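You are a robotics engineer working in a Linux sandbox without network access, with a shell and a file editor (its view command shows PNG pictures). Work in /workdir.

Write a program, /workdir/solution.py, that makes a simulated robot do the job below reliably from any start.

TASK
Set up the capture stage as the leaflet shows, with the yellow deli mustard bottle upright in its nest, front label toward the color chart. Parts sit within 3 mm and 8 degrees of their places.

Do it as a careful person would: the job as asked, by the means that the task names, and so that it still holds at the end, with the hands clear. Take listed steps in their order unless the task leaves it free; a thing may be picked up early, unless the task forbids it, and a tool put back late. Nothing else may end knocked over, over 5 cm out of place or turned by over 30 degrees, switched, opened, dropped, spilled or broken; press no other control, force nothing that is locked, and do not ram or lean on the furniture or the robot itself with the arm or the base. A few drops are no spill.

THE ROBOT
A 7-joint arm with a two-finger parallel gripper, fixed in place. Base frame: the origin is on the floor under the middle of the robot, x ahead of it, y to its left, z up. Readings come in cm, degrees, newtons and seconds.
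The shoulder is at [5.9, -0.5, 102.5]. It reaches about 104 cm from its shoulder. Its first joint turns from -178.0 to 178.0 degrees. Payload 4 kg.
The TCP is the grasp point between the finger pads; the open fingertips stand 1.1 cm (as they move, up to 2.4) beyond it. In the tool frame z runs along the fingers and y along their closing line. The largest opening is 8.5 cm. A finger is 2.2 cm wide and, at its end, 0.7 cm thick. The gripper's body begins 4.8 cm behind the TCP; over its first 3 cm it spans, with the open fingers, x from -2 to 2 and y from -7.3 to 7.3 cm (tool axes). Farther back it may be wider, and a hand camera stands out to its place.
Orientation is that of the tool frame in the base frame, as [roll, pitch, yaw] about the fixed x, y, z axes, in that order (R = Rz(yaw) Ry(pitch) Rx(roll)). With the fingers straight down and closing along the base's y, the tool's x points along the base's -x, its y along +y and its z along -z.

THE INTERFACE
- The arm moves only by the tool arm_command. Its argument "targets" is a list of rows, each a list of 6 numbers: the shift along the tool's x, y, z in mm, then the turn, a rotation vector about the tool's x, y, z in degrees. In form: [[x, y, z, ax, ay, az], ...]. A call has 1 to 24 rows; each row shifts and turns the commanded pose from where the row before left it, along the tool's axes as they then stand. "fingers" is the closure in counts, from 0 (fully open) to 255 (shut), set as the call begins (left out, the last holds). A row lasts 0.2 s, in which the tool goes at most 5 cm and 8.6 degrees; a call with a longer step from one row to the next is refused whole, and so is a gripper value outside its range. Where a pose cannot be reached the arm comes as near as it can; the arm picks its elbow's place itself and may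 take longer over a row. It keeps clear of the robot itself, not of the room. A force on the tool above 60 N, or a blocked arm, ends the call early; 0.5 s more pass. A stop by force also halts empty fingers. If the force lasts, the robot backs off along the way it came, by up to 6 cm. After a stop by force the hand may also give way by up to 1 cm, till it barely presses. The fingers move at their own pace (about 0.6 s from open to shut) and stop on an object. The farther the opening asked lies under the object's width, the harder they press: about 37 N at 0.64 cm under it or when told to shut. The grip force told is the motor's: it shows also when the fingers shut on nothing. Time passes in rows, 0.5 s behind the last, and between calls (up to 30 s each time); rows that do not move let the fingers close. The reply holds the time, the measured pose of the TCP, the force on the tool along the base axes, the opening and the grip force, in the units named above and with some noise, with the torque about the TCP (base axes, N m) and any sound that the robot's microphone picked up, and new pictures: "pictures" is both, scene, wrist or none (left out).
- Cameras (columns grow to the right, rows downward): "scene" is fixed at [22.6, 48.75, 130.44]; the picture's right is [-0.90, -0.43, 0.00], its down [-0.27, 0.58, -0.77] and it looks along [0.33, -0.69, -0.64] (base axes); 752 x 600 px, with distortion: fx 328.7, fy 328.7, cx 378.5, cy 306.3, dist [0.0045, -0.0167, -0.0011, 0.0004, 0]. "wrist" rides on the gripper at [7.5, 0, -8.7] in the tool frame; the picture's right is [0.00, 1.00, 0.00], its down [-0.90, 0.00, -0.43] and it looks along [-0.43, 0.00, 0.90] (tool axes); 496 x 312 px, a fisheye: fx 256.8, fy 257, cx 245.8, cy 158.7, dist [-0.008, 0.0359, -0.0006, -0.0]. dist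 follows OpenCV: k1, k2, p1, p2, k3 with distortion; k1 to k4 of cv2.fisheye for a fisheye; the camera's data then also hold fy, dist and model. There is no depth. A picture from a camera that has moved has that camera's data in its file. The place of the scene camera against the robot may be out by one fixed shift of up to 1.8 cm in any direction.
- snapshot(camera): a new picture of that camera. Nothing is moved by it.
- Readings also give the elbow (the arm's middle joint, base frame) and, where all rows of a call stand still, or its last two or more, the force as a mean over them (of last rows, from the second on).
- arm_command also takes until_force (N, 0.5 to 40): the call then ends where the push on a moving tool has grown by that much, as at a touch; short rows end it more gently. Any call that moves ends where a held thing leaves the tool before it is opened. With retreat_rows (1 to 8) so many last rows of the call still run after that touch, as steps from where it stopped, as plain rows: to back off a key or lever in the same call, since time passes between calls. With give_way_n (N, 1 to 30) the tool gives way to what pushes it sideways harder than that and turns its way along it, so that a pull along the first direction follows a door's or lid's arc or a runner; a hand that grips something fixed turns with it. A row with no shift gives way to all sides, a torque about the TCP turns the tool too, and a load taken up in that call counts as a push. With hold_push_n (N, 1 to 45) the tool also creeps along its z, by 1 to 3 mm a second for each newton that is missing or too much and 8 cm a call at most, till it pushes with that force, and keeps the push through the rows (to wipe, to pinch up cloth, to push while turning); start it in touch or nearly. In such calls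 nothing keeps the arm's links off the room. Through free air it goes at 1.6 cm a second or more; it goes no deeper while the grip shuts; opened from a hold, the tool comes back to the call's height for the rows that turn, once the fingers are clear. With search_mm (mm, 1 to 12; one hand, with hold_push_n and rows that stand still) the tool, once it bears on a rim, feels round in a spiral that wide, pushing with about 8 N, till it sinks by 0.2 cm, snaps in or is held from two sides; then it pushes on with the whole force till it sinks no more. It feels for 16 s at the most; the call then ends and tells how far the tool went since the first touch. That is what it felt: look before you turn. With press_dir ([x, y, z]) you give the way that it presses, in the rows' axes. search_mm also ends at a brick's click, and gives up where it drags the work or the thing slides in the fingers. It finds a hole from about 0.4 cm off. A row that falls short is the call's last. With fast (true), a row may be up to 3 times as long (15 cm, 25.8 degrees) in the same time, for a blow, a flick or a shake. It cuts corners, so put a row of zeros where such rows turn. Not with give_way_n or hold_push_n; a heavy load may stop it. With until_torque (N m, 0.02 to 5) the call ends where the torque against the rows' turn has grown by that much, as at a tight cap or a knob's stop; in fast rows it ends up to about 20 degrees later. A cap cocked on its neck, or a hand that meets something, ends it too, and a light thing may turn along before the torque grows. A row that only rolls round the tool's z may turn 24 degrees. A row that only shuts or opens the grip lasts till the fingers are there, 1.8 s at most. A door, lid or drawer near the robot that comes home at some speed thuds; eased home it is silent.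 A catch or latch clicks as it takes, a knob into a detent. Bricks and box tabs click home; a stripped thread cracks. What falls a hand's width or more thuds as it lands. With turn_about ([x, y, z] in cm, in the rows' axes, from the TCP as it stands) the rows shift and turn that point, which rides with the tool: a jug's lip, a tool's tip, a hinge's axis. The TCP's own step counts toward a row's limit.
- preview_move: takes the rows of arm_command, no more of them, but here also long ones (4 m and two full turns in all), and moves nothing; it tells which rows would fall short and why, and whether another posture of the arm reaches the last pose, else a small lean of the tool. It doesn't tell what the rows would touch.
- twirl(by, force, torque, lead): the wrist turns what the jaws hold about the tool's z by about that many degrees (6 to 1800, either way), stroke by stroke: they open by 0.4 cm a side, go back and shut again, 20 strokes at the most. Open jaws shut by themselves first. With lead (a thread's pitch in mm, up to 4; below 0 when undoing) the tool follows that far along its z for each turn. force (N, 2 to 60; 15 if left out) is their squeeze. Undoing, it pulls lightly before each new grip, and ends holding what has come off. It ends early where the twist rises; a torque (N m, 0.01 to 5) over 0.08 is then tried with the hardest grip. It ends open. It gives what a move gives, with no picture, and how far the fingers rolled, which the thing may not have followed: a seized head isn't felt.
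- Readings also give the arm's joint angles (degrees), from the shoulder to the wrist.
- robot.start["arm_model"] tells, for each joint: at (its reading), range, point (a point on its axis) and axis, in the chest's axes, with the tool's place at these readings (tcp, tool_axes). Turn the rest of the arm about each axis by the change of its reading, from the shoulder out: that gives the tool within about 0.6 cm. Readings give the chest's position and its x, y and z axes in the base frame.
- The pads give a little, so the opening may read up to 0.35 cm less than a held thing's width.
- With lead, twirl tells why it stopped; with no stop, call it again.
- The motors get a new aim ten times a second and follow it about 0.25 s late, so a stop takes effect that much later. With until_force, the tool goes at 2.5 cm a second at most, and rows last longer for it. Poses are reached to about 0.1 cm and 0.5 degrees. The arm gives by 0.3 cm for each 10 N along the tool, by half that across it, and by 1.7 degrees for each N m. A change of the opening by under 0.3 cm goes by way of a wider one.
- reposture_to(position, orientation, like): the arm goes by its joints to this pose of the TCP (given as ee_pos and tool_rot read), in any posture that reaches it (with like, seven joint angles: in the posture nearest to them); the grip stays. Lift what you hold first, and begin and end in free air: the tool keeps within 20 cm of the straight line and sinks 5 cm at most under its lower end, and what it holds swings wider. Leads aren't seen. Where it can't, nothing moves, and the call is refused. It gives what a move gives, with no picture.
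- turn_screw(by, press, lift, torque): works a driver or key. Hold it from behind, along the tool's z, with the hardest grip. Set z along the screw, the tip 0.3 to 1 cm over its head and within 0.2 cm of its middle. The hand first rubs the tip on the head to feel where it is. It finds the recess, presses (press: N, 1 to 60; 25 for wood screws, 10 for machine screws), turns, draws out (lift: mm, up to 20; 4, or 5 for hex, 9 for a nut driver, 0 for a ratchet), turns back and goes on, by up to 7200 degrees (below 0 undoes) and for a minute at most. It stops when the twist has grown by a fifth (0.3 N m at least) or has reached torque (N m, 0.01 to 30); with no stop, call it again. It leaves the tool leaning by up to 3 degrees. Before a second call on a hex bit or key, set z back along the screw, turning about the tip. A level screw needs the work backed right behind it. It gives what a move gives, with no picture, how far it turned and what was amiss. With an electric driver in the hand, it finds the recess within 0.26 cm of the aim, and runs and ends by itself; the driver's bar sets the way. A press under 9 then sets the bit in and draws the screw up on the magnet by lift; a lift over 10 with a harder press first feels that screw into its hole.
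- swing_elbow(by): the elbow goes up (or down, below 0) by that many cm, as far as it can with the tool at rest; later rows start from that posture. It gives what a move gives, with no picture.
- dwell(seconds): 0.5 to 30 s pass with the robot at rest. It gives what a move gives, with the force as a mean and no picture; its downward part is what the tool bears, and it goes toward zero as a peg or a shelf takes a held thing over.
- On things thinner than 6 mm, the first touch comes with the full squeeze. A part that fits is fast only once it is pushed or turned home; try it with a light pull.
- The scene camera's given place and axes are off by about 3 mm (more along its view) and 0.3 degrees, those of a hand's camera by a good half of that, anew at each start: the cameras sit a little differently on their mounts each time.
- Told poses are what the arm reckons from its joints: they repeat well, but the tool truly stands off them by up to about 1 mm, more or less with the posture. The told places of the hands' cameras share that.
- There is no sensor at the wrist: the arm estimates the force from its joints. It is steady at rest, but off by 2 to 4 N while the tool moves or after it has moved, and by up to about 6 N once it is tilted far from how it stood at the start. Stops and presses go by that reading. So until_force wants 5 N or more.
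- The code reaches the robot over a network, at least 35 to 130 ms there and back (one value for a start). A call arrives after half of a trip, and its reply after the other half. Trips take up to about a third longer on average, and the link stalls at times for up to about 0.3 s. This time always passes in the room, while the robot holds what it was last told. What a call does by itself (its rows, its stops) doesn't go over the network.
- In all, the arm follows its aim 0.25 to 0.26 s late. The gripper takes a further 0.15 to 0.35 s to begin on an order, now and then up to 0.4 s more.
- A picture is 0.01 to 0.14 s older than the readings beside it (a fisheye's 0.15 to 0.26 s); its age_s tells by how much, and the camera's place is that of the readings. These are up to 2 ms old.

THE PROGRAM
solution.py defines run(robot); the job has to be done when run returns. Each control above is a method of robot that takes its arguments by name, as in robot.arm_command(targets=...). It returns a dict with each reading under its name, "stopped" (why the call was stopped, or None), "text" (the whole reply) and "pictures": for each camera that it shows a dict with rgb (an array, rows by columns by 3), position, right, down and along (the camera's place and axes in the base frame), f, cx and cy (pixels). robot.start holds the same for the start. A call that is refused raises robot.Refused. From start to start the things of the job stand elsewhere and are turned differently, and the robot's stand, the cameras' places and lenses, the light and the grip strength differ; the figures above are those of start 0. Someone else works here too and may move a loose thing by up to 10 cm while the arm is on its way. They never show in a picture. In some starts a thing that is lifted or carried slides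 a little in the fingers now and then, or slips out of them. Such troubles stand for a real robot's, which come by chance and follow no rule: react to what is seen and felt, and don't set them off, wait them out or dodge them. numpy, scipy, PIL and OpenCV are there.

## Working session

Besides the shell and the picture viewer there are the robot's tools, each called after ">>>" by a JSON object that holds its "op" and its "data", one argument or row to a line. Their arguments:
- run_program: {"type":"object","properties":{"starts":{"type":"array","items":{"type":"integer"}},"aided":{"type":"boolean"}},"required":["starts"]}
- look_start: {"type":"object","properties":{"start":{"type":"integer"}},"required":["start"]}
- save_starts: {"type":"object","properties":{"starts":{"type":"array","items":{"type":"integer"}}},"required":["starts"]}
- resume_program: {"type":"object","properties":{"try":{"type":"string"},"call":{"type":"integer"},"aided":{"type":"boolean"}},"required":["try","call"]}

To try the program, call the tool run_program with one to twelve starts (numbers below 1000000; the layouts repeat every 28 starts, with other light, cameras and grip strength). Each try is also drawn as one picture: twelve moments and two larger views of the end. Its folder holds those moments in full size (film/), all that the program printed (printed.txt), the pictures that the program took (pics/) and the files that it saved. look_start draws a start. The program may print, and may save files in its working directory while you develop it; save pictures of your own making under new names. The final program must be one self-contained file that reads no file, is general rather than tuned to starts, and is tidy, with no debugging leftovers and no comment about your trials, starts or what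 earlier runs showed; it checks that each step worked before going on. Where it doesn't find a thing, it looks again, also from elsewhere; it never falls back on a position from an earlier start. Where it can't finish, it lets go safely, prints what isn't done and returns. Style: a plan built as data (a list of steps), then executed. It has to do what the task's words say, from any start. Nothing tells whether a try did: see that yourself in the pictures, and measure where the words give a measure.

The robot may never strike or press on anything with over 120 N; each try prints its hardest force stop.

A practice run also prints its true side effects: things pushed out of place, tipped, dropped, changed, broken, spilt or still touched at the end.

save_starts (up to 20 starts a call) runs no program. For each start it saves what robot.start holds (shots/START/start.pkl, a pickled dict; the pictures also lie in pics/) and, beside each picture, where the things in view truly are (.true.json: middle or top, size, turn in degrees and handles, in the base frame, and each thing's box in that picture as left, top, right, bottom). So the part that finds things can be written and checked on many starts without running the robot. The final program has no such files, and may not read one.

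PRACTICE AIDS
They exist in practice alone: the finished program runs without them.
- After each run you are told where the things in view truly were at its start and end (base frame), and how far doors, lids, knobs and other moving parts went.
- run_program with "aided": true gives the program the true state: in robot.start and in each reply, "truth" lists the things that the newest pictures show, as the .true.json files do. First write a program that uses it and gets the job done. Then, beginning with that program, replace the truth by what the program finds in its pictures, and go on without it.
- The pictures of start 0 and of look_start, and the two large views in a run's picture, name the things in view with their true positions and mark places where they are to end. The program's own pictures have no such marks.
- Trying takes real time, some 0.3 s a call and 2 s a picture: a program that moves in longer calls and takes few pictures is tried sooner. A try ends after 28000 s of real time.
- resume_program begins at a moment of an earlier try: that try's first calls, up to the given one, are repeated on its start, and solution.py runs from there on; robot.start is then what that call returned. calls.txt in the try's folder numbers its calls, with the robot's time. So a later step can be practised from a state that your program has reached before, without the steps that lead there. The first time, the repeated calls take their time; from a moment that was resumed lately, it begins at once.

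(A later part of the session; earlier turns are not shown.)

```bash
cd /workdir && ls && wc -l src/*.py && cat src/d_planning.py
```

```text
__pycache__
build.sh
ex1.py
lib0.py
lib1.py
pics
runs
shots
solution.py
src
start0
tmp
   156 src/a_geometry.py
   243 src/b_things.py
   544 src/c_vision.py
   305 src/d_planning.py
    96 src/e_arm.py
   660 src/f_job.py
  2004 total


# ---------------------------------------------------------------- planning

SHOULDER = np.array([6.0, 0.0, 102.5])
UPPER_ARM, FOREARM, WRIST_TO_TCP = 42.08, 31.43, 31.0
LONGEST_REACH, SHORTEST_REACH = 72.3, 28.0
ROLL_LIMIT, SWIVEL = 175, 38          # the wrist rolls this far, and farther as the elbow swings aside by this much
LEANS = 0, 5, -5, 10, -10, 18, -18, 25, -25, 32, -32, 40, -40, 47, -47
PICK_GAP, RELEASE_GAP = 1.6, 0.8     # how much wider than the part the fingers open
APPROACH = 5.0                       # the hand comes straight down to a part from this height
SAG = 1.1                            # room over the things for a part that sinks in the fingers
ROW_TURN = 7.5                       # degrees in one row of a move


def hand_pose(position, spin, lean=(0, 0)):
    """The fingers point down, the camera is on the side of `spin`; then the hand leans about its x and y."""
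    return shift(*position) @ turn(z=spin) @ DOWN @ turn(*lean)


def spin_and_lean(pose):
    level = swing_to(pose[:3, 2], -UP) @ pose
    return heading(level[:3, 0]), turn_of(inverse(level) @ pose)[:2]


def to_wrist(pose):
    return pose[:3, 3] - WRIST_TO_TCP * pose[:3, 2] - SHOULDER


def wrist_angles(pose, swivel=0.0):
    """The twist, bend and roll of the wrist with the elbow straight up, or swung aside by `swivel` degrees."""
    reach = np.clip(np.linalg.norm(to_wrist(pose)), 12, UPPER_ARM + FOREARM)
    out = unit(to_wrist(pose))
    side = turn(*swivel * out)[:3, :3] @ unit(np.cross(UP, out))
    dip = np.arccos(min(1, (FOREARM ** 2 + reach ** 2 - UPPER_ARM ** 2) / (2 * FOREARM * reach)))
    forearm = out * np.cos(dip) - np.cross(out, side) * np.sin(dip)
    hinge = unit(np.cross(forearm, pose[:3, 2]))
    roll = np.degrees(np.arctan2(hinge @ pose[:3, 0], -hinge @ pose[:3, 1]))
    return angle_between(hinge, side), angle_between(forearm, pose[:3, 2]), roll


def strain(pose):
    """0 where the arm is at ease in this pose; it grows toward the arm's limits."""
    reach = np.linalg.norm(to_wrist(pose))
    if not SHORTEST_REACH < reach < LONGEST_REACH + 0.01:
        return np.inf
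    twist, bend, _ = wrist_angles(pose)
    if twist > 85 or not 9 < bend < 113:
        return np.inf
    return float(2 * ramp(reach, 68, 72) + 2 * ramp(twist, 45, 85) + 2 * ramp(bend, 25, 9))


def rolls(pose, other=None):
    """The (cost, roll) of the wrist's two ways round to the pose, with the turn between that and another roll."""
    roll = wrist_angles(pose)[2]
    limit = ROLL_LIMIT + min(abs(wrap(wrist_angles(pose, swivel)[2] - roll)) for swivel in (-SWIVEL, SWIVEL))
    return [(2.5 * ramp(abs(way), 150, 200) + 50 * ramp(abs(way), limit - 8, limit + 2)
             + (0 if other is None else abs(way - other) / 100), way) for way in (roll, roll - 360 * np.sign(roll))]


def within_reach(pose):
    """The pose, drawn level toward the robot as far as the arm's length asks."""
    wrist = to_wrist(pose)
    excess = np.hypot(*wrist[:2]) - np.sqrt(max(LONGEST_REACH ** 2 - wrist[2] ** 2, 0))
    return shift(*-max(excess, 0) * unit(wrist[:2])) @ pose


def line(start, end, step):
    """Poses after start up to end, the shortest way."""
    travel, twist = end[:3, 3] - start[:3, 3], turn_of(inverse(start) @ end)
    count = int(max(np.linalg.norm(travel) / step, np.linalg.norm(twist) / ROW_TURN)) + 1
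    return [shift(*part * travel) @ start @ turn(*part * twist) for part in np.arange(1, count + 1) / count]


def spread_points(solids, spacing):
    return np.vstack([points for solid in solids
                      for points in (solid.corners[::len(solid.corners) // 30 + 1],
                                     solid.surface(spacing * max(1, solid.radius / 3.5))[0])])


@functools.lru_cache
def hand_points(opening, spacing=0.55):
    return spread_points(make_hand(min(opening, 8.5)).solids, spacing)


def swell(heights, radius):
    """The highest value within the radius round each cell."""
    size = 2 * round(radius / CELL) + 1
    return cv2.dilate(heights, cv2.getStructuringElement(cv2.MORPH_ELLIPSE, (size, size)))


def safest_track(start, end, risk):
    """The level waypoints from start to end along which the cells' risks add up least."""
    spots = np.vstack([start, end, CELLS[::4, ::4, :2].reshape(-1, 2)])
    risks = risk[cell_of(spots)]
    a, b = KDTree(spots).query_pairs(4.6, output_type="ndarray").T
    costs = np.linalg.norm(spots[a] - spots[b], axis=1) * (risks[a] + risks[b]) + 0.01
    _, onward = dijkstra(coo_matrix((costs, (a, b)), (len(spots),) * 2), False, 1, return_predecessors=True)
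    track = [0]
    while track[-1] != 1:
        track.append(onward[track[-1]] if onward[track[-1]] >= 0 else 1)
    return spots[track]


class Room:
    """The things as columns down to the table, so that from a clear pose the way straight up is clear too."""

    FLOOR_SHARE = 8                  # a gap over a floor counts so many times, since its height is well known

    def __init__(self, things):
        self.columns, self.costs = [], {}
        for thing in things:
            for solid in thing.solids:
                corners = place(thing.pose, solid.corners)
                normals = solid.planes[:, :3] @ thing.pose[:3, :3].T
                roofs = np.c_[normals, solid.planes[:, 3] - normals @ thing.pose[:3, 3]][normals[:, 2] > 0.01]
                roofs *= self.FLOOR_SHARE if thing.deck and solid is thing.solids[0] else 1
                walls = np.insert(ConvexHull(corners[:, :2]).equations, 2, 0, axis=1)
                self.columns.append((corners.min(axis=0) * [1, 1, 0], corners.max(axis=0), np.vstack([roofs, walls])))

    def heights(self):
        """How high the things reach over each cell."""
        heights = np.full(CELLS.shape[:2], TABLE, np.float32)
        for start, end, planes in self.columns:
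            (top, bottom), (left, right) = cell_of(np.array([start - CELL, end + CELL]))
            cells = np.s_[top:bottom + 1, left:right + 1]
            levels = CELLS[cells] @ planes[:, :3].T + planes[:, 3] - 0.75 * CELL * np.hypot(*planes[:, :2].T)
            roof = planes[:, 2] > 0
            tops = np.minimum((-levels[..., roof] / planes[roof, 2]).min(axis=-1), end[2])
            heights[cells] = np.maximum(heights[cells], tops * (levels[..., ~roof].max(axis=-1) < 0))
        return heights

    def clearance(self, points, enough=3.0):
        low, high = points.min(axis=0) - enough, points.max(axis=0) + enough
        least = min(enough, self.FLOOR_SHARE * (points[:, 2].min() - TABLE))
        for start, end, planes in self.columns:
            if least < 0:
                break
            if np.all(start < high) and np.all(end > low):
                near = points[np.all((points > start - least) & (points < end + least), axis=1)]
                least = (near @ planes[:, :3].T + planes[:, 3]).max(axis=1).min(initial=least)
        return least

    def cost(self, pose, opening, rise):
        """How awkward it is for the hand to come down by `rise` to this pose."""
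        if pose[2, 2] > -0.6 or abs(pose[2, 1]) > 0.4:
            return np.inf
        key = (pose.round(2) + 0.0).tobytes(), round(opening, 1), rise
        if key not in self.costs:
            cost = (angle_between(pose[:3, 2], -UP) / 31) ** 2 + max(strain(pose), strain(shift(z=rise) @ pose))
            clearance = self.clearance(place(pose, hand_points(key[1])), 1.5) if cost < np.inf else 0
            self.costs[key] = cost + 1.5 / clearance ** 2 - 0.66 if clearance > 0.25 else np.inf
        return self.costs[key]

    def risks(self, size, headroom, table_top):
        """For each cell, how bad it is to carry a part there: over things, high up, near an edge or hardly in reach."""
        below, beside = swell(self.heights, size + 2.5) - TABLE, swell(self.heights, 9.5) - TABLE - headroom
        edge = ndimage.distance_transform_edt(table_top) * CELL
        reach = np.linalg.norm((CELLS - SHOULDER)[..., :2], axis=-1)
        return (1 + 2 * (below > 0.2) + np.maximum(below, beside) / 1.5 + 4 * ramp(edge, 10, 2)
                + 20 * ramp(abs(reach - 53), 20, 30))

    def roof(self, margin, sag=0.0):
        """The least height over each cell for a point that is to keep the margin, though it may sag toward things."""
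        return swell(self.heights + sag * (self.heights > TABLE + 0.5), margin) + margin

    @staticmethod
    def flight(start, end, swing, bodies, track, centre, lowest, step, level):
        """Poses from above start to above end, as low as keeps each of the (points, roof) `bodies` over its roof.

        The point `centre` of the hand follows the track, and the hand spins by `swing` where that is easiest.
        It points straight down meanwhile if that eases the arm, or if `level` asks for it."""
        (spin, lean), (_, end_lean) = spin_and_lean(start), spin_and_lean(end)
        lengths = np.r_[0, np.cumsum(np.linalg.norm(np.diff(track, axis=0), axis=1) + 1e-6)]
        first, last = (spin, *lean), (spin + swing, *end_lean)
        windows = [(0, 1)]
        if np.linalg.norm(np.subtract(last, first)) > 25:
            windows += [(0, 0.05), (0, 0.3), (0.2, 0.5), (0.5, 0.8), (0.7, 1)]
        schedules = [((0, 0.2, 0.8, 1), (first, (spin, 0, 0), (spin + swing, 0, 0), last))]
        schedules += [(window, (first, last)) for window in windows if not level]

        def along(parts, knots, values):
            return np.transpose([np.interp(parts, knots, column) for column in np.transpose(values)])

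        def lifted(pose):
            placed = ((place(pose, points), roof) for points, roof in bodies)
            return shift(z=max(0, *((roof[cell_of(points)] - points[:, 2]).max() for points, roof in placed))) @ pose

        def effort(pose):
            overhang = np.linalg.norm(pose[:2, :3] @ centre)
            return 1 + (pose[2, 3] - lowest) / 6 + (overhang / 4) ** 2 + min(strain(pose), 80)

        options = []
        for schedule in schedules:
            parts = np.linspace(0, 1, 200)
            turning = np.linalg.norm(np.gradient(along(parts, *schedule), axis=0), axis=1)
            rows = np.cumsum(np.maximum(lengths[-1] / 200 / step, turning / ROW_TURN) + 1e-6)
            parts, poses = np.interp(np.linspace(rows[0], rows[-1], int(rows[-1]) + 2), rows, parts), []
            for at, angles in zip(along(parts * lengths[-1], lengths, track), along(parts, *schedule)):
                pose = hand_pose((0, 0, lowest), angles[0], angles[1:])
                poses.append(lifted(within_reach(lifted(shift(*at - place(pose, centre)[:2]) @ pose))))
            needed = ndimage.maximum_filter1d([pose[2, 3] for pose in poses], 3)
            needed[[0, -1]] = np.maximum(needed[[0, -1]], [start[2, 3], end[2, 3]])
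            apart = abs(np.subtract.outer(*[np.arange(len(poses))] * 2))
            heights = (needed - 0.75 * step * apart).max(axis=1)
            poses = [within_reach(shift(z=height - pose[2, 3]) @ pose) for pose, height in zip(poses, heights)]
            options.append((sum(effort(pose) for pose in poses), poses))
        return min(options, key=lambda option: option[0])[1]


@dataclass
class Move:
    """A grip (the hand's pose in the part's frame), the wrist's roll for it, and where the part is to go."""
    cost: float
    grip: np.ndarray
    width: float
    roll: float
    goal: np.ndarray
    give: float = 0.55               # by how much the fingers may close beyond the width


def cost_of(move):
    return move.cost if move else np.inf


def blindness(part, height, lens):
    """The cost of a grip in which the part is near the picture's border, or in which its top hides the rest of it."""
    off_centre = angle_between(place(inverse(lens), part.middle), UP)
    off_axis = angle_between(lens[:3, 3] - height * UP, UP)
    return float(4 * ramp(off_centre, 25, 40) + 2.5 * ramp(off_axis, 28, 16))


@functools.lru_cache
def grips(part, up, goal_up):
    """The (cost, grip, width) of each way to take the part, the handiest first.

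    `up` and `goal_up` are the directions in its frame that point up as it is taken and as it is put down."""
    found, up, goal_up = [], np.array(up), np.array(goal_up)
    for hold in part.holds:
        if hold.lying and max(up[2], goal_up[2]) > 0.6:
            continue
        tips = patch((-1.1, 1.1), (-hold.width / 2 - 0.7, hold.width / 2 + 0.7), (hold.bite, hold.bite), 2)
        for angle, side, lean in itertools.product(hold.headings, hold.sides, LEANS):
            pads = hold.frame @ turn(z=angle) @ shift(side, 0, hold.height) @ DOWN
            across, slant, along = -up @ pads[:3, :3]
            pads = pads @ turn(y=np.degrees(np.arctan2(across, along)) + lean)
            if abs(slant) > 0.4 or goal_up @ pads[:3, 2] > -0.6:
                continue
            for axis, floor in (UP, hold.floor), *((axis, (part.corners @ axis).min() + 0.1) for axis in (goal_up, up)):
                pads = shift(*axis * max(floor - (place(pads, tips) @ axis).min(), 0)) @ pads
            grip = pads @ shift(z=hold.bite - 1.1 - finger_drop(hold.width))
            hand = hand_points(round(hold.width + PICK_GAP, 1), 1.0)
            if up[2] > 0.99 or part.distance(np.eye(4), place(grip, hand)).min() > 0.1:
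                cost = hold.cost + 1.5 * abs(side) + (5 * slant) ** 2 + blindness(part, hold.height, grip @ LENS)
                found.append((cost, abs(lean), grip, hold.width))
    found.sort(key=lambda find: find[0] + (find[1] / 22) ** 2)
    return [(cost, grip, width) for cost, _, grip, width in found]


def pinch(points, tips):
    """The (cost, width, centre) of closing the pads on the points, in the pads' axes, that lie behind their tips."""
    points = points[points[:, 2] < tips]
    low, high = points[:, 1].min(), points[:, 1].max()
    a, b = (points[abs(points[:, 1] - end) < 0.15, ::2] for end in (low, high))
    width, bite = high - low, tips - max(a[:, 1].min(), b[:, 1].min())
    skew = np.linalg.norm(np.max([a.min(axis=0) - b.max(axis=0), b.min(axis=0) - a.max(axis=0), (0, 0)], axis=0))
    if not 0.3 < width < 6.8 or bite < 0.5 or skew > width / 2 or max(abs(a[:, 0]).min(), abs(b[:, 0]).min()) > 0.8:
        return np.inf, width, 0
    return (12 * skew + 1.5) / width + 2 / min(bite, 1.5) + 8 / np.sqrt(min(len(a), len(b))), width, (low + high) / 2


def pinches(part):
    """Grips for a part that lies so that none of its holds serves: wherever the pads meet on it squarely enough."""
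    points = place(part.pose, np.vstack([part.corners, *(solid.surface(0.25)[0] for solid in part.solids)]))
    found, itself = [], Room([part])
    for spin, slant, lean in itertools.product(range(0, 360, 10), (0, -11, 11, -22, 22), (0, -25, 25)):
        axes = hand_pose(place(part.pose, part.middle), spin, (slant, 0)) @ turn(y=lean)
        local = place(inverse(axes), points)
        for side in range(int(local[:, 0].min()), int(local[:, 0].max()) + 1):
            strip = local[abs(local[:, 0] - side) < 1.1] - side * RIGHT
            for tips in strip[:, 2].min() + np.array([0.8, 1.4, 2.2, 3.2]):
                cost, width, centre = pinch(strip, tips)
                if cost < np.inf:
                    hand = axes @ shift(side, centre, tips - 1.1 - finger_drop(width))
                    if itself.clearance(place(hand, hand_points(round(width + PICK_GAP, 1), 1.0)), 0.3) > 0.2:
                        grip = inverse(part.pose) @ hand
                        cost += np.hypot(side, centre) + blindness(part, part.middle[2], grip @ LENS)
                        found.append((cost, grip, width))
    return sorted(found, key=lambda find: find[0])


def best_move(part, start, goals, room, rise, limit=np.inf, ways=None):
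    """The least awkward move of the part from start to one of the goals, where it must come down by `rise`."""
    best = None
    for cost, grip, width in ways or grips(part, *(tuple(pose[2, :3].round(2)) for pose in (start, goals[0]))):
        cost += room.cost(start @ grip, width + PICK_GAP, APPROACH) if cost < limit else 0
        for goal in goals if cost < limit else []:
            total = cost + room.cost(goal @ grip, width + RELEASE_GAP, rise)
            if total < limit:
                winding, roll = min((first + min(rolls(goal @ grip, roll))[0], roll)
                                    for first, roll in rolls(start @ grip))
                if total + winding < limit:
                    best, limit = Move(total + winding, grip, width, roll, goal), total + winding
    return best
```

```bash
cd /workdir && cat src/f_job.py
```

```text
# ---------------------------------------------------------------- the job

@dataclass
class Step:
    """A part, the place of its origin on the stage, and how far it slides down into that place."""
    part: str
    place: tuple
    depth: float


# The stage's x runs to the right and its y to the back, as seen from the arrow at its front.
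PLAN = [Step("riser", (0, -0.5, PLATE), 1.2),
        Step("nest", (0, -0.5, PLATE + 3), 1.15),
        Step("matt ball", (-7.8, 8, PLATE), 1.7),
        Step("mirror ball", (7.8, 8, PLATE), 1.7),
        Step("orange cube", (-7.8, 2, PLATE), 1.1),
        Step("blue cube", (7.8, 2, PLATE), 1.1),
        Step("green cube", (7.8, -7.8, PLATE), 1.1),
        Step("red cube", (-7.8, -7.8, PLATE), 1.1),
        Step("bottle", (0, -0.5, PLATE + 4.6), 1.5),
        Step("chart", (0, -7.8, PLATE), 1.0)]

UNCALIBRATED = np.eye(4)
HIGH = 107.0
HOME = hand_pose((46, 14, HIGH), 10, (0, 28))
# (ahead, left, lean) of the hand, from the stage's middle, for a first and for a second look over the table
ROUNDS = [[(-16, 32, 25), (-6, 20, 42), (-6, -20, 42), (-16, -32, 25), (-16, 0, 25)],
          [(-14, -18, 15), (-2, -34, 35), (-2, 0, 35), (-2, 36, 35), (-14, 46, 20), (-14, 18, 15)]]
FOUND, STILL_THERE = 0.5, 0.4                      # the likeness at which a thing is seen: anywhere, or where expected
FAINT = 0.35                                       # a likeness worth a closer look, and enough for a wide thing
SURE = 0.3                                         # the lead at which its prints count as read
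TALLEST = 11                                       # a part is carried over this height while a thing's place is unknown
DETOUR = 10                                        # the cost of one more move
TRIES = 12                                         # moves that one step may take
SEARCHES = 4                                       # searches in a row that may come to nothing
# how a part may have gone between the pads: swung, slid or twisted; a ball may also roll sideways
SLIDES = [*(shift(z=0.3) @ turn(y=swing) for swing in (0, -8, 8, -16, 16, -26, 26, -40, 40)),
          *(shift(across, 0, down) for across in (-2, -1, 0, 1, 2) for down in (0.7, 1.5)),
          *(shift(side * across, 0, 1) @ turn(y=side * swing)
            for side in (-1, 1) for across in (1, 2) for swing in (-40, -20, 20, 40)),
          *(shift(z=down) @ turn(z=twist) for down in (0, 0.5) for twist in (-16, -8, 8, 16))]
ROLLS = [shift(z=down) @ turn(sway, swing)
         for down in (0.3, 1.2) for sway in (-24, -16, -8, 8, 16, 24) for swing in range(-24, 25, 12)]
# level shifts with which a part is offered to its place, one after the other, till it goes in
NUDGES = [(0, 0), (0, 0),
          *((radius * np.cos(angle), radius * np.sin(angle))
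            for radius, first in ((0.18, 0), (0.33, 0.5)) for angle in first + np.arange(6) * np.pi / 3)]


def nearest_twin(thing, pose, other):
    return min(twins(thing, pose), key=lambda twin: np.linalg.norm(turn_of(inverse(other) @ twin)))


def gap(thing, a, b):
    """How far apart two poses of the thing are, in cm and in degrees."""
    apart = np.linalg.norm(place(a, thing.middle) - place(b, thing.middle))
    if not thing.symmetry:
        return apart, angle_between(a[:3, 2], b[:3, 2])
    return apart, np.linalg.norm(turn_of(inverse(a) @ nearest_twin(thing, b, a)))


def is_read(prints, lead):
    return not prints or lead > SURE - 0.05


def poses_at(spot, lies=(np.eye(4),)):
    return [shift(*spot) @ turn(z=angle) @ lie for lie in lies for angle in range(0, 360, 30)]


class Job:
    """What is known of the things, and the ways to look at them and to move them."""

    def __init__(self, robot):
        self.arm = Arm(robot)
        things = [make_stage(), make_leaflet(), make_board(), make_rest(), make_bottle(), make_chart(),
                  *map(make_cube, CUBE_COLOURS), make_nest(), make_riser(),
                  make_ball("matt ball", "matt"), make_ball("mirror ball", "busy")]
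        self.things = {thing.name: thing for thing in things}
        self.stage = self.things["stage"]
        self.mount, self.table_colour, self.table = UNCALIBRATED, None, None
        self.held = None                           # the part in the hand
        self.grip = self.first_grip = None         # the hand's pose in that part's frame: now, and as it was taken
        self.seated, self.checked = set(), False
        self.lookouts = {}                         # for each part, the hand's pose from which it was seen to sit
        self.dim = set()                           # parts whose edges did not show from above, though they were there
        self.fumbles = collections.Counter()       # for each part, how often in a row the fingers failed to take hold
        self.vain_searches = 0
        self.rounds = itertools.cycle(ROUNDS)
        # a picture that makes no sense can also make the reckoning fail; that too calls for another look
        self.troubles = Trouble, robot.Refused, ValueError, IndexError, cv2.error

    def others(self, *but):
        return [thing for thing in self.things.values() if thing.pose is not None and thing not in (*but, self.held)]

    def loose_parts(self, *but):
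        return [thing for thing in self.others(*but, *self.seated) if thing.holds]

    # -------- getting about

    def way_to(self, pose, roll, level):
        """A part is carried low, slowly and round things; the empty hand goes straight and higher."""
        room, start = Room(self.others()), self.arm.pose
        points, swing = hand_points(round(self.arm.opening, 1), 1.0), self.arm.swing(pose, roll)
        if not self.held:
            track = np.array([start[:2, 3], pose[:2, 3]])
            lowest = max(min(start[2, 3], pose[2, 3]), TABLE + 14 * (np.linalg.norm(track[1] - track[0]) > 12))
            return room.flight(start, pose, swing, [(points, room.roof(3.0))], track, np.zeros(3), lowest, 3.3, level)
        load = place(inverse(self.grip), spread_points(self.held.solids, 0.8))
        centre = place(inverse(self.grip), self.held.middle)
        hanging = (load - centre) @ start[:3, :3].T
        headroom = 2 - hanging[:, 2].min() - centre @ start[2, :3]
        risks = room.risks(np.linalg.norm(hanging[:, :2], axis=1).max(), headroom, self.table.table_top)
        track = safest_track(place(start, centre)[:2], place(pose, centre)[:2], risks)
        lowest = TABLE + (TALLEST + headroom) * any(thing.pose is None for thing in self.things.values())
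        bodies = [(points, room.roof(1.3)), (load, room.roof(1.4, SAG))]
        return room.flight(start, pose, swing, bodies, track, centre, lowest, 2.0, level)

    def travel(self, pose, roll=None):
        """Goes up, across and down to the pose, clear of everything."""
        roll = min(rolls(pose, self.arm.roll))[1] if roll is None else roll
        for tries_left in (2, 1, 0):
            try:
                first, *across = self.way_to(pose, roll, tries_left < 2)
                if first[2, 3] > self.arm.pose[2, 3] + 0.7:
                    self.arm.go(first, 2.0)
                self.arm.sweep(across)
                return self.arm.go(pose, 2.0) if across[-1][2, 3] > pose[2, 3] + 0.1 else None
            except FellShort:
                if not tries_left:
                    raise

    def rise(self):
        """Lifts the empty hand high above everything and brings the arm into an easy posture."""
        x, y, z = self.arm.pose[:3, 3]
        self.travel(within_reach(hand_pose((x, y, max(z, HIGH)), spin_and_lean(self.arm.pose)[0])), self.arm.roll)
        if self.arm.is_awkward() or abs(self.arm.roll) > 175:
            self.arm.straighten(HOME)

    # -------- looking

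    def look(self):
        picture = self.arm.picture()
        covers = [(make_hand(round(self.arm.opening, 1), False), self.arm.pose)]
        if self.held:
            covers.append((self.held, self.arm.pose @ inverse(self.grip)))
        return View(picture, self.mount, covers, self.table_colour)

    def look_from(self, pose):
        """A look with the empty hand open, from a pose where it has room for that."""
        self.travel(pose)
        if self.arm.opening < 8:
            self.arm.open(8.5)
        return self.look()

    def look_at(self, points, screens, directions, unlike, distance):
        """A look at the points past what may screen them: along one of the directions, and unlike earlier views."""
        room, centre, options = Room(self.others()), points.mean(axis=0), []
        ways = itertools.product(range(0, 360, 20), (-25, -15, 0, 12, 25, 40), (0, -25, 25), (1, 1.35))
        for spin, lean, aside, farther in ways:
            hand = hand_pose((0, 0, 0), spin, (0, lean))
            ray = (hand @ LENS @ turn(x=8) @ turn(y=aside))[:3, 2]
            wanted = shift(*centre - farther * distance * ray - (hand @ LENS)[:3, 3]) @ hand
            pose = within_reach(wanted)
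            cost = strain(pose) + np.linalg.norm(pose - wanted) + abs(lean) / 60 + abs(aside) / 12 + 6 * (farther - 1)
            if cost < np.inf:
                in_line = max((ray @ direction for direction in directions), default=0)
                cost += min(rolls(pose, self.arm.roll))[0] / 2 - 6 * in_line
                cost += sum(5 * ramp(angle_between(ray, centre - view.eye), 55, 0) for view in unlike)
                options.append((cost, pose))
        least, best = np.inf, None
        for cost, pose in sorted(options, key=lambda option: option[0]):
            if cost < least:
                eye = (pose @ LENS)[:3, 3]
                cost += 16 * np.any([thing.blocks(thing.pose, eye, points) for thing in screens], axis=0).mean()
                if cost < least and room.clearance(place(pose, hand_points(8.5))) > 2.5:
                    least, best = cost, pose
        if best is None:
            raise Trouble("there is no free place to look from")
        return self.look_from(best)

    def look_at_part(self, part, pose, unlike):
        """A look at the part, if it is at this pose, and at its prints."""
        directions = [-pose[:3, :3] @ normal for _, _, normal in part.prints]
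        return self.look_at(place(pose, part.probes), self.others(part), directions, unlike, 27)

    def look_round(self):
        """Pictures of the whole table from high up; each round is taken from other places than the last."""
        self.rise()
        x, y, _ = HOME[:3, 3] + [14, 0, 0] if self.stage.pose is None else self.stage.pose[:3, 3]
        places = [((x + ahead, y + left, HIGH), lean) for ahead, left, lean in next(self.rounds)]
        return [self.look_from(within_reach(hand_pose(at, heading(at) / 2, (0, lean)))) for at, lean in places]

    def note(self, thing, pose, views):
        """Notes where the thing is and, by its prints, which way it faces."""
        if thing.prints:
            pose, thing.lead = facing(thing, pose, views, self.others(thing), min(thing.lead, SURE))
        thing.pose = pose

    def search(self, thing, survey, enough=FOUND):
        """Seeks the thing all over the survey and notes where it is, if it is there."""
        others, rest, finds = self.others(thing), self.things["parts rest"].pose, [(0.0, None)]
        if thing.name == "chart" and rest is not None:     # in a slot of the rest it shows little more than its edge
            for slot in (rest @ shift(end, 0, 0.9) @ turn(z=angle) for end in (-6, 6) for angle in (0, 180)):
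                if survey.in_reach[cell_of(slot[None, :3, 3])]:
                    pose = settle(thing, slot, survey.views, others)
                    finds.append((likeness(thing, pose, survey.views, others) + 0.3, pose))
        if self.mount is not UNCALIBRATED or all(like < FOUND for like, _ in finds):
            finds.append(survey.best(thing, others, np.arange(-130, -49, 4) if thing.name == "leaflet" else None))
        like, pose = max(finds, key=lambda find: find[0])
        if like > (FAINT if thing.deck else enough):
            thing.lead = 0.0
            self.note(thing, pose, survey.views)

    def take_stock(self):
        """Finds all the things, and calibrates the camera on the stage's grid."""
        self.rise()
        self.arm.straighten(HOME)
        views = [self.look()]
        self.search(self.stage, Survey(views))
        for _ in ROUNDS:
            views += self.look_round()
            self.table = Survey(views)
            for thing in self.things.values():
                if thing.pose is None or thing is self.stage:
                    self.search(thing, self.table)
            if all(thing.pose is not None for thing in self.things.values()):
                break
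        if self.stage.pose is None:
            raise Trouble("the stage is not to be seen")
        self.table_colour = np.median([view.table_colour for view in views], axis=0)
        middle = self.stage.pose[:2, 3]
        above = *(middle - 4 * unit(middle)), TABLE + 23
        views += [self.look_from(hand_pose(above, heading(middle) + spin, (0, 5))) for spin in (95, -95)]
        self.mount = calibrate(self.stage, views, self.others(self.stage))
        self.note(self.stage, self.stage.pose, views)
        for thing in self.others(self.stage):
            thing.pose = settle(thing, thing.pose, views, self.others(thing))

    def look_again(self):
        """Surveys the table anew. What is not seen is taken to be where it was."""
        survey, stage = Survey(self.look_round(), self.table), self.stage
        like, pose = survey.best(stage, self.others(stage, *self.seated))
        if like > FAINT:
            quarters = (pose @ turn(z=angle) for angle in QUARTERS)
            self.move_stage(max(quarters, key=lambda pose: pose[:3, 0] @ stage.pose[:3, 0]))
        if not self.seated:
            self.search(stage, survey)
        for thing in self.things.values():
            if thing is not stage and thing not in self.seated:
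                if thing.pose is None or likeness(thing, thing.pose, survey.views, self.others(thing)) < FOUND:
                    self.search(thing, survey)

    def confirm(self, part, views):
        """Measures the part anew, where it was or nearby. False if the views do not show it."""
        others = self.others(part)
        pose = settle(part, part.pose, views, others)
        like = likeness(part, pose, views, others)
        found = like > (STILL_THERE if len(views) > 2 or gap(part, pose, part.pose)[0] < 0.3 else FOUND)
        if like < FOUND + 0.15:
            x, y, _ = place(part.pose, part.middle)
            other_like, other_pose = Survey(views, self.table, ((x - 16, x + 16), (y - 16, y + 16))).best(part, others)
            if other_like > max(like + 0.1, FOUND):
                found, pose, part.lead = True, other_pose, 0.0
        if found:
            self.note(part, pose, views)
        return found

    def inspect(self, part):
        """Looks from three sides at where the part is thought to be, and at its neighbours. True if it is there."""
< truncated lines 272-365 >
...d(self.look_at_part(part, self.goal(step), views))
            self.measure_stage(views)
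            yield views
        lookout = self.lookouts.pop(part, None)
        if lookout is not None and Room(self.others()).clearance(place(lookout, hand_points(8.5))) > 0.5:
            views = [self.look_from(lookout)]
            self.measure_stage(views)
            yield views

    def check(self, step, views):
        """Makes sure, with more looks if need be, that the step's part sits in its place; if not, finds it."""
        part = self.things[step.part]
        if any(self.sits(step, looks) for looks in itertools.chain([views], self.more_looks(step))):
            part.pose, part.lead = self.goal(step), SURE
            self.seated.add(part)
            self.lookouts.setdefault(part, self.arm.pose)
        else:
            self.seated.discard(part)
            self.find(part)

    def check_all(self, plan):
        """A last look at the stage from three sides. What lies under a part that sits right sits right too."""
        views, points = [], place(self.stage.pose, patch((-8, 8), (-8, 8), (6, 6), 3))
        for along in self.stage.pose[:3, 1], self.stage.pose[:3, 0], -self.stage.pose[:3, 0]:
            views.append(self.look_at(points, self.others(self.stage, *self.seated), [along], views, 36))
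        self.measure_stage(views)
        for step in {step.place[:2]: step for step in plan}.values():
            self.check(step, views)
        self.checked = True

    # -------- handling

    def goal(self, step):
        return self.stage.pose @ shift(*step.place)

    def pick(self, part, move):
        """Takes the part. False if it turned out to be elsewhere, so that the move must be planned anew."""
        planned = part.pose
        self.arm.open(min(self.arm.opening, move.width + PICK_GAP))
        self.travel(shift(z=APPROACH) @ planned @ move.grip, move.roll)
        if abs(self.arm.opening - move.width - PICK_GAP) > 0.3:
            self.arm.open(move.width + PICK_GAP)
        views = [self.look()]
        if not (self.confirm(part, views)
                or part in self.dim and colour_vote(part, planned, views, self.others(part)) > FOUND):
            self.find(part)
            if gap(part, part.pose, planned)[0] < 0.5:
                self.dim.add(part)
            return False
        apart, turned = gap(part, part.pose, planned)
        if apart > 0.6 or turned > 10:
            return False
        grasp = nearest_twin(part, part.pose, planned) @ move.grip
        self.fumbles[part] += 1
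        self.arm.go(shift(z=APPROACH - 0.8) @ grasp)
        if not (self.arm.feel(shift(z=0.8) @ grasp, 0.5) and self.arm.feel(grasp, 0.3)):
            self.arm.go(shift(z=APPROACH) @ self.arm.pose)
            self.find(part)
            raise Trouble("the fingers met something on their way down")
        self.arm.close()
        if not -move.give < self.arm.opening - move.width < 0.4:
            self.let_go(max(move.width, self.arm.opening) + RELEASE_GAP)
            self.find(part)
            raise Trouble("the fingers did not close on it as they should")
        self.held, self.arm.width, self.fumbles[part] = part, self.arm.opening, 0
        self.grip = self.first_grip = move.grip @ inverse(grasp) @ self.arm.pose
        self.arm.go(shift(z=2.2) @ self.arm.pose, 0.7)
        self.measure_grip(self.look())
        return True

    def let_go(self, opening):
        if self.held:
            self.held.pose = self.arm.pose @ inverse(self.grip)
        self.held = None
        self.arm.open(opening)
        self.arm.go(shift(z=2) @ self.arm.pose, 0.7)
        self.arm.go(shift(z=APPROACH - 2) @ self.arm.pose)

    def grasp_at(self, goal):
        """The hand's pose that brings the held part to the goal, if the hand has room there."""
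        pose, points = goal @ self.grip, hand_points(round(self.arm.opening + RELEASE_GAP, 1))
        if strain(pose) == np.inf or Room(self.others()).clearance(place(shift(z=0.15) @ pose, points)) < 0.05:
            raise Trouble("it sits in the fingers so that it cannot be put there")
        return pose

    def insert(self, step, goal):
        """Lines the held part up over its place by sight and slides it home, feeling for the way if it is blocked."""
        on_stage, hover = inverse(self.stage.pose) @ goal, step.depth + 1.0
        self.travel(shift(z=hover + 1.5) @ self.grasp_at(goal))
        for nudge in NUDGES:
            for _ in range(3):
                view = self.look()
                self.measure_grip(view)
                self.measure_stage([view])
                home = shift(*nudge) @ self.grasp_at(self.stage.pose @ on_stage)
                left = inverse(self.arm.pose) @ shift(z=hover) @ home
                if np.linalg.norm(left[:3, 3]) < 0.4 and np.linalg.norm(turn_of(left)) < 3:
                    break
                self.arm.go(shift(z=hover) @ home, 1.0)
            self.arm.go(shift(z=step.depth + 0.6) @ home, 0.3)
            for height in (step.depth + 0.25, -0.15):
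                if not self.arm.feel(shift(z=height) @ home, 0.2):
                    break
            if self.arm.pose[2, 3] - home[2, 3] < 0.5:
                return
            self.arm.go(shift(z=hover) @ home, 0.7)
        raise Trouble("it does not go into its place")

    def set_down(self, goal):
        """Puts the held part on the table and lets go of it."""
        part = self.held
        self.travel(shift(z=2) @ self.grasp_at(goal))
        for _ in range(3):
            self.measure_grip(self.look())
            if gap(part, self.arm.pose @ inverse(self.grip), goal)[1] < 1.5:
                break
            self.arm.go(shift(z=2) @ self.grasp_at(goal), 0.7)
        self.arm.go(shift(z=0.8) @ goal @ self.grip, 0.7)
        self.arm.feel(shift(z=-0.2) @ goal @ self.grip, 0.15, 7)
        self.let_go(self.arm.width + PICK_GAP)
        part.pose = goal
        if not self.confirm(part, [self.look()]):
            self.find(part)

    def free_spots(self, part, avoid):
        """Bare places within easy reach to stand the part on, the best first; `avoid` is a point to keep away from."""
        cells = CELLS[::4, ::4].reshape(-1, 3) + TABLE * UP
        bare = ndimage.distance_transform_edt(np.pad(self.table.bare, 1))[1:-1:4, 1:-1:4].ravel() * CELL
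        edge = ndimage.distance_transform_edt(self.table.table_top)[::4, ::4].ravel() * CELL
        room = np.min([thing.distance(thing.pose, cells + UP) for thing in self.others(part)], axis=0)
        size = np.linalg.norm(part.corners[:, :2], axis=1).max()
        cost = (8 * ramp(room - size, 12, 2) + 8 * ramp(np.linalg.norm(cells - avoid, axis=1), 32, 15)
                + 6 * ramp(edge, 14, 4) + ((np.linalg.norm((cells - SHOULDER)[:, :2], axis=1) - 53) / 8) ** 2
                + np.linalg.norm(cells - part.pose[:3, 3], axis=1) / (3 if is_tipped(part.pose) else 8))
        spots = []
        for k in np.argsort(cost):
            if min(bare[k], room[k]) > size + 2 and all(np.linalg.norm(cells[k] - spot) > 8 for spot in spots):
                spots.append(cells[k])
        return spots[:8]

    def detour(self, part, room, avoid, goals=None):
        """A move that stands the part on a free spot, from where it is easily brought to the goals.

        A tipped part that cannot be stood up at once is laid down so that the next move can, or can at least tip it."""
        best, spots, upright = None, self.free_spots(part, avoid), [np.eye(4)]
        choices = [(upright, upright), (part.lies, upright), (part.lies, part.lies)]
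        for (lies, next_lies), spot in itertools.product(choices if is_tipped(part.pose) else choices[:1], spots):
            for pose, lie in itertools.product(poses_at(spot, lies), next_lies):
                if lies is upright or abs(lie[2, :3] @ pose[2, :3]) < 0.5:
                    limit, ends = cost_of(best), goals or poses_at(spot, [lie])
                    move = best_move(part, part.pose, [pose], room, APPROACH, limit)
                    onward = move and best_move(part, pose, ends, room, APPROACH, limit - move.cost)
                    if onward:
                        best = replace(move, cost=move.cost + onward.cost)
            if best:
                break
        return best

    def rescue(self, part):
        """A move that pinches a part as it can and lays it on a free spot: squarely, or else as it is."""
        room, spots, ways = Room(self.others(part)), self.free_spots(part, self.stage.pose[:3, 3]), pinches(part)
        for lie, spot in itertools.product((nearest_lie(part, part.pose)[0], part.rested(part.pose)), spots[:3]):
            move = best_move(part, part.pose, poses_at(spot, [lie]), room, APPROACH, ways=ways)
            if move:
                return replace(move, give=move.give + move.width / 3)
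        return None

    def way_home(self, step, *without):
        """The part's first move toward its place, were some things not there, and whether that is also its last."""
        part, centre = self.things[step.part], self.stage.pose[:3, 3]
        room, goals = Room(self.others(part, *without)), twins(part, self.goal(step))
        if is_tipped(part.pose):
            return self.detour(part, room, centre), False
        move = best_move(part, part.pose, goals, room, step.depth + 1.5)
        detour = cost_of(move) > DETOUR and self.detour(part, room, centre, goals)
        if cost_of(detour) + DETOUR < cost_of(move):
            return replace(detour, cost=detour.cost + DETOUR), False
        return move, True

    def next_move(self, step):
        """What to move next for this step, how, and whether that brings the step's part home."""
        part = self.things[step.part]
        move, final = self.way_home(step)
        if cost_of(move) > DETOUR:
            ends = np.array([part.pose[:3, 3], self.goal(step)[:3, 3]])
            apart = {thing: np.linalg.norm(ends - thing.pose[:3, 3], axis=1) for thing in self.loose_parts(part)}
            near = sorted((thing for thing in apart if apart[thing].min() < 25), key=lambda thing: apart[thing].min())
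            for thing, alone in [*((thing, True) for thing in near), *((thing, False) for thing in near if not move)]:
                if thing.name == "chart" and move:
                    continue
                if cost_of(self.way_home(step, *[thing] if alone else near)[0]) + DETOUR < cost_of(move):
                    aside = self.detour(thing, Room(self.others(thing)), ends[apart[thing].argmin()])
                    if aside:
                        return thing, aside, False
        pinched = (not move or self.fumbles[part] % 3 == 2) and self.rescue(part)
        if pinched:
            return part, pinched, False
        if not move:
            self.find(part)
            raise Trouble("there is no way to grip it and bring it to its place")
        return part, move, final

    def attempt(self, step):
        """One move toward the step."""
        part = self.things[step.part]
        if part.pose is None:
            self.find(part)
        self.read_prints(part)
        moved, move, final = self.next_move(step)
        if not self.pick(moved, move):
            return
        if not final:
            return self.set_down(move.goal)
        self.insert(step, move.goal)
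        self.let_go(move.width + RELEASE_GAP)
        self.check(step, [self.look()])

    def put_away(self):
        """Puts the held part on a free spot, upright if that can be."""
        part, room = self.held, Room(self.others())
        part.pose = self.arm.pose @ inverse(self.grip)
        options = [(rank + 20 * is_tipped(pose) + room.cost(pose @ self.grip, self.arm.opening + PICK_GAP, APPROACH)
                    + 2 * nearest_lie(part, pose)[1] + min(rolls(pose @ self.grip, self.arm.roll))[0], pose)
                   for rank, spot in enumerate(self.free_spots(part, self.stage.pose[:3, 3]))
                   for pose in poses_at(spot, [np.eye(4), *part.lies, part.rested(part.pose)])]
        cost, pose = min(options, key=lambda option: option[0], default=(np.inf, None))
        if cost == np.inf:
            raise Trouble("there is no place to put it")
        self.set_down(pose)

    def lower_and_release(self):
        """Lowers whatever is still between the fingers till it bears on something, and lets go."""
        self.arm.width = None
        self.arm.close()
        if self.arm.opening > 0.3:
            self.arm.feel(shift(z=min(TABLE + 3 - self.arm.pose[2, 3], 0)) @ self.arm.pose, 0.4, 7)
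        self.let_go(self.arm.opening + RELEASE_GAP)

    def empty_hand(self):
        """After trouble, frees the hand. Gives the part that it held if that must now be sought."""
        part = self.held
        if part and self.arm.width:
            try:
                self.put_away()
            except self.troubles as trouble:
                print(f"{part.name}: {trouble}")
        if not self.held:
            return None
        self.lower_and_release()
        x, y, _ = place(part.pose, part.middle)
        part.pose, part.lead = shift(x, y, TABLE) @ turn(z=heading(part.pose[:3, 0])), 0.0
        return part

    def persist(self, name, action, is_done):
        """Repeats the action till it is done. After trouble it frees the hand, finds what fell and looks about."""
        troubles = 0
        for _ in range(TRIES):
            if is_done() or self.vain_searches >= SEARCHES:
                break
            try:
                lost = self.empty_hand()
                if self.arm.is_awkward():
                    self.rise()
                if lost:
                    self.find(lost)
                if troubles > 1 and self.mount is not UNCALIBRATED:
                    troubles = 0
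                    self.look_again()
                action()
            except self.troubles as trouble:
                print(f"{name}: {trouble}")
                troubles += 1
        if not is_done():
            raise Trouble(f"{name}: giving up")

    def carry_out(self, plan):
        """Takes the steps in their order, each till its part is seen to sit, and checks the whole at the end."""
        self.persist("first look", self.take_stock, lambda: self.mount is not UNCALIBRATED)
        for _ in range(3):
            for step in plan:
                self.persist(step.part, lambda: self.attempt(step), lambda: self.things[step.part] in self.seated)
            self.checked = False
            self.persist("last look", lambda: self.check_all(plan), lambda: self.checked)
            if len(self.seated) == len(plan):
                return


def run(robot):
    job = Job(robot)
    for action in functools.partial(job.carry_out, PLAN), job.empty_hand, job.rise:
        try:
            action()
        except job.troubles as trouble:
            print(trouble)
    left = [step.part for step in PLAN if job.things[step.part] not in job.seated]
    print(f"Not done: {', '.join(left)}." if left else "The stage is set up.")
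```

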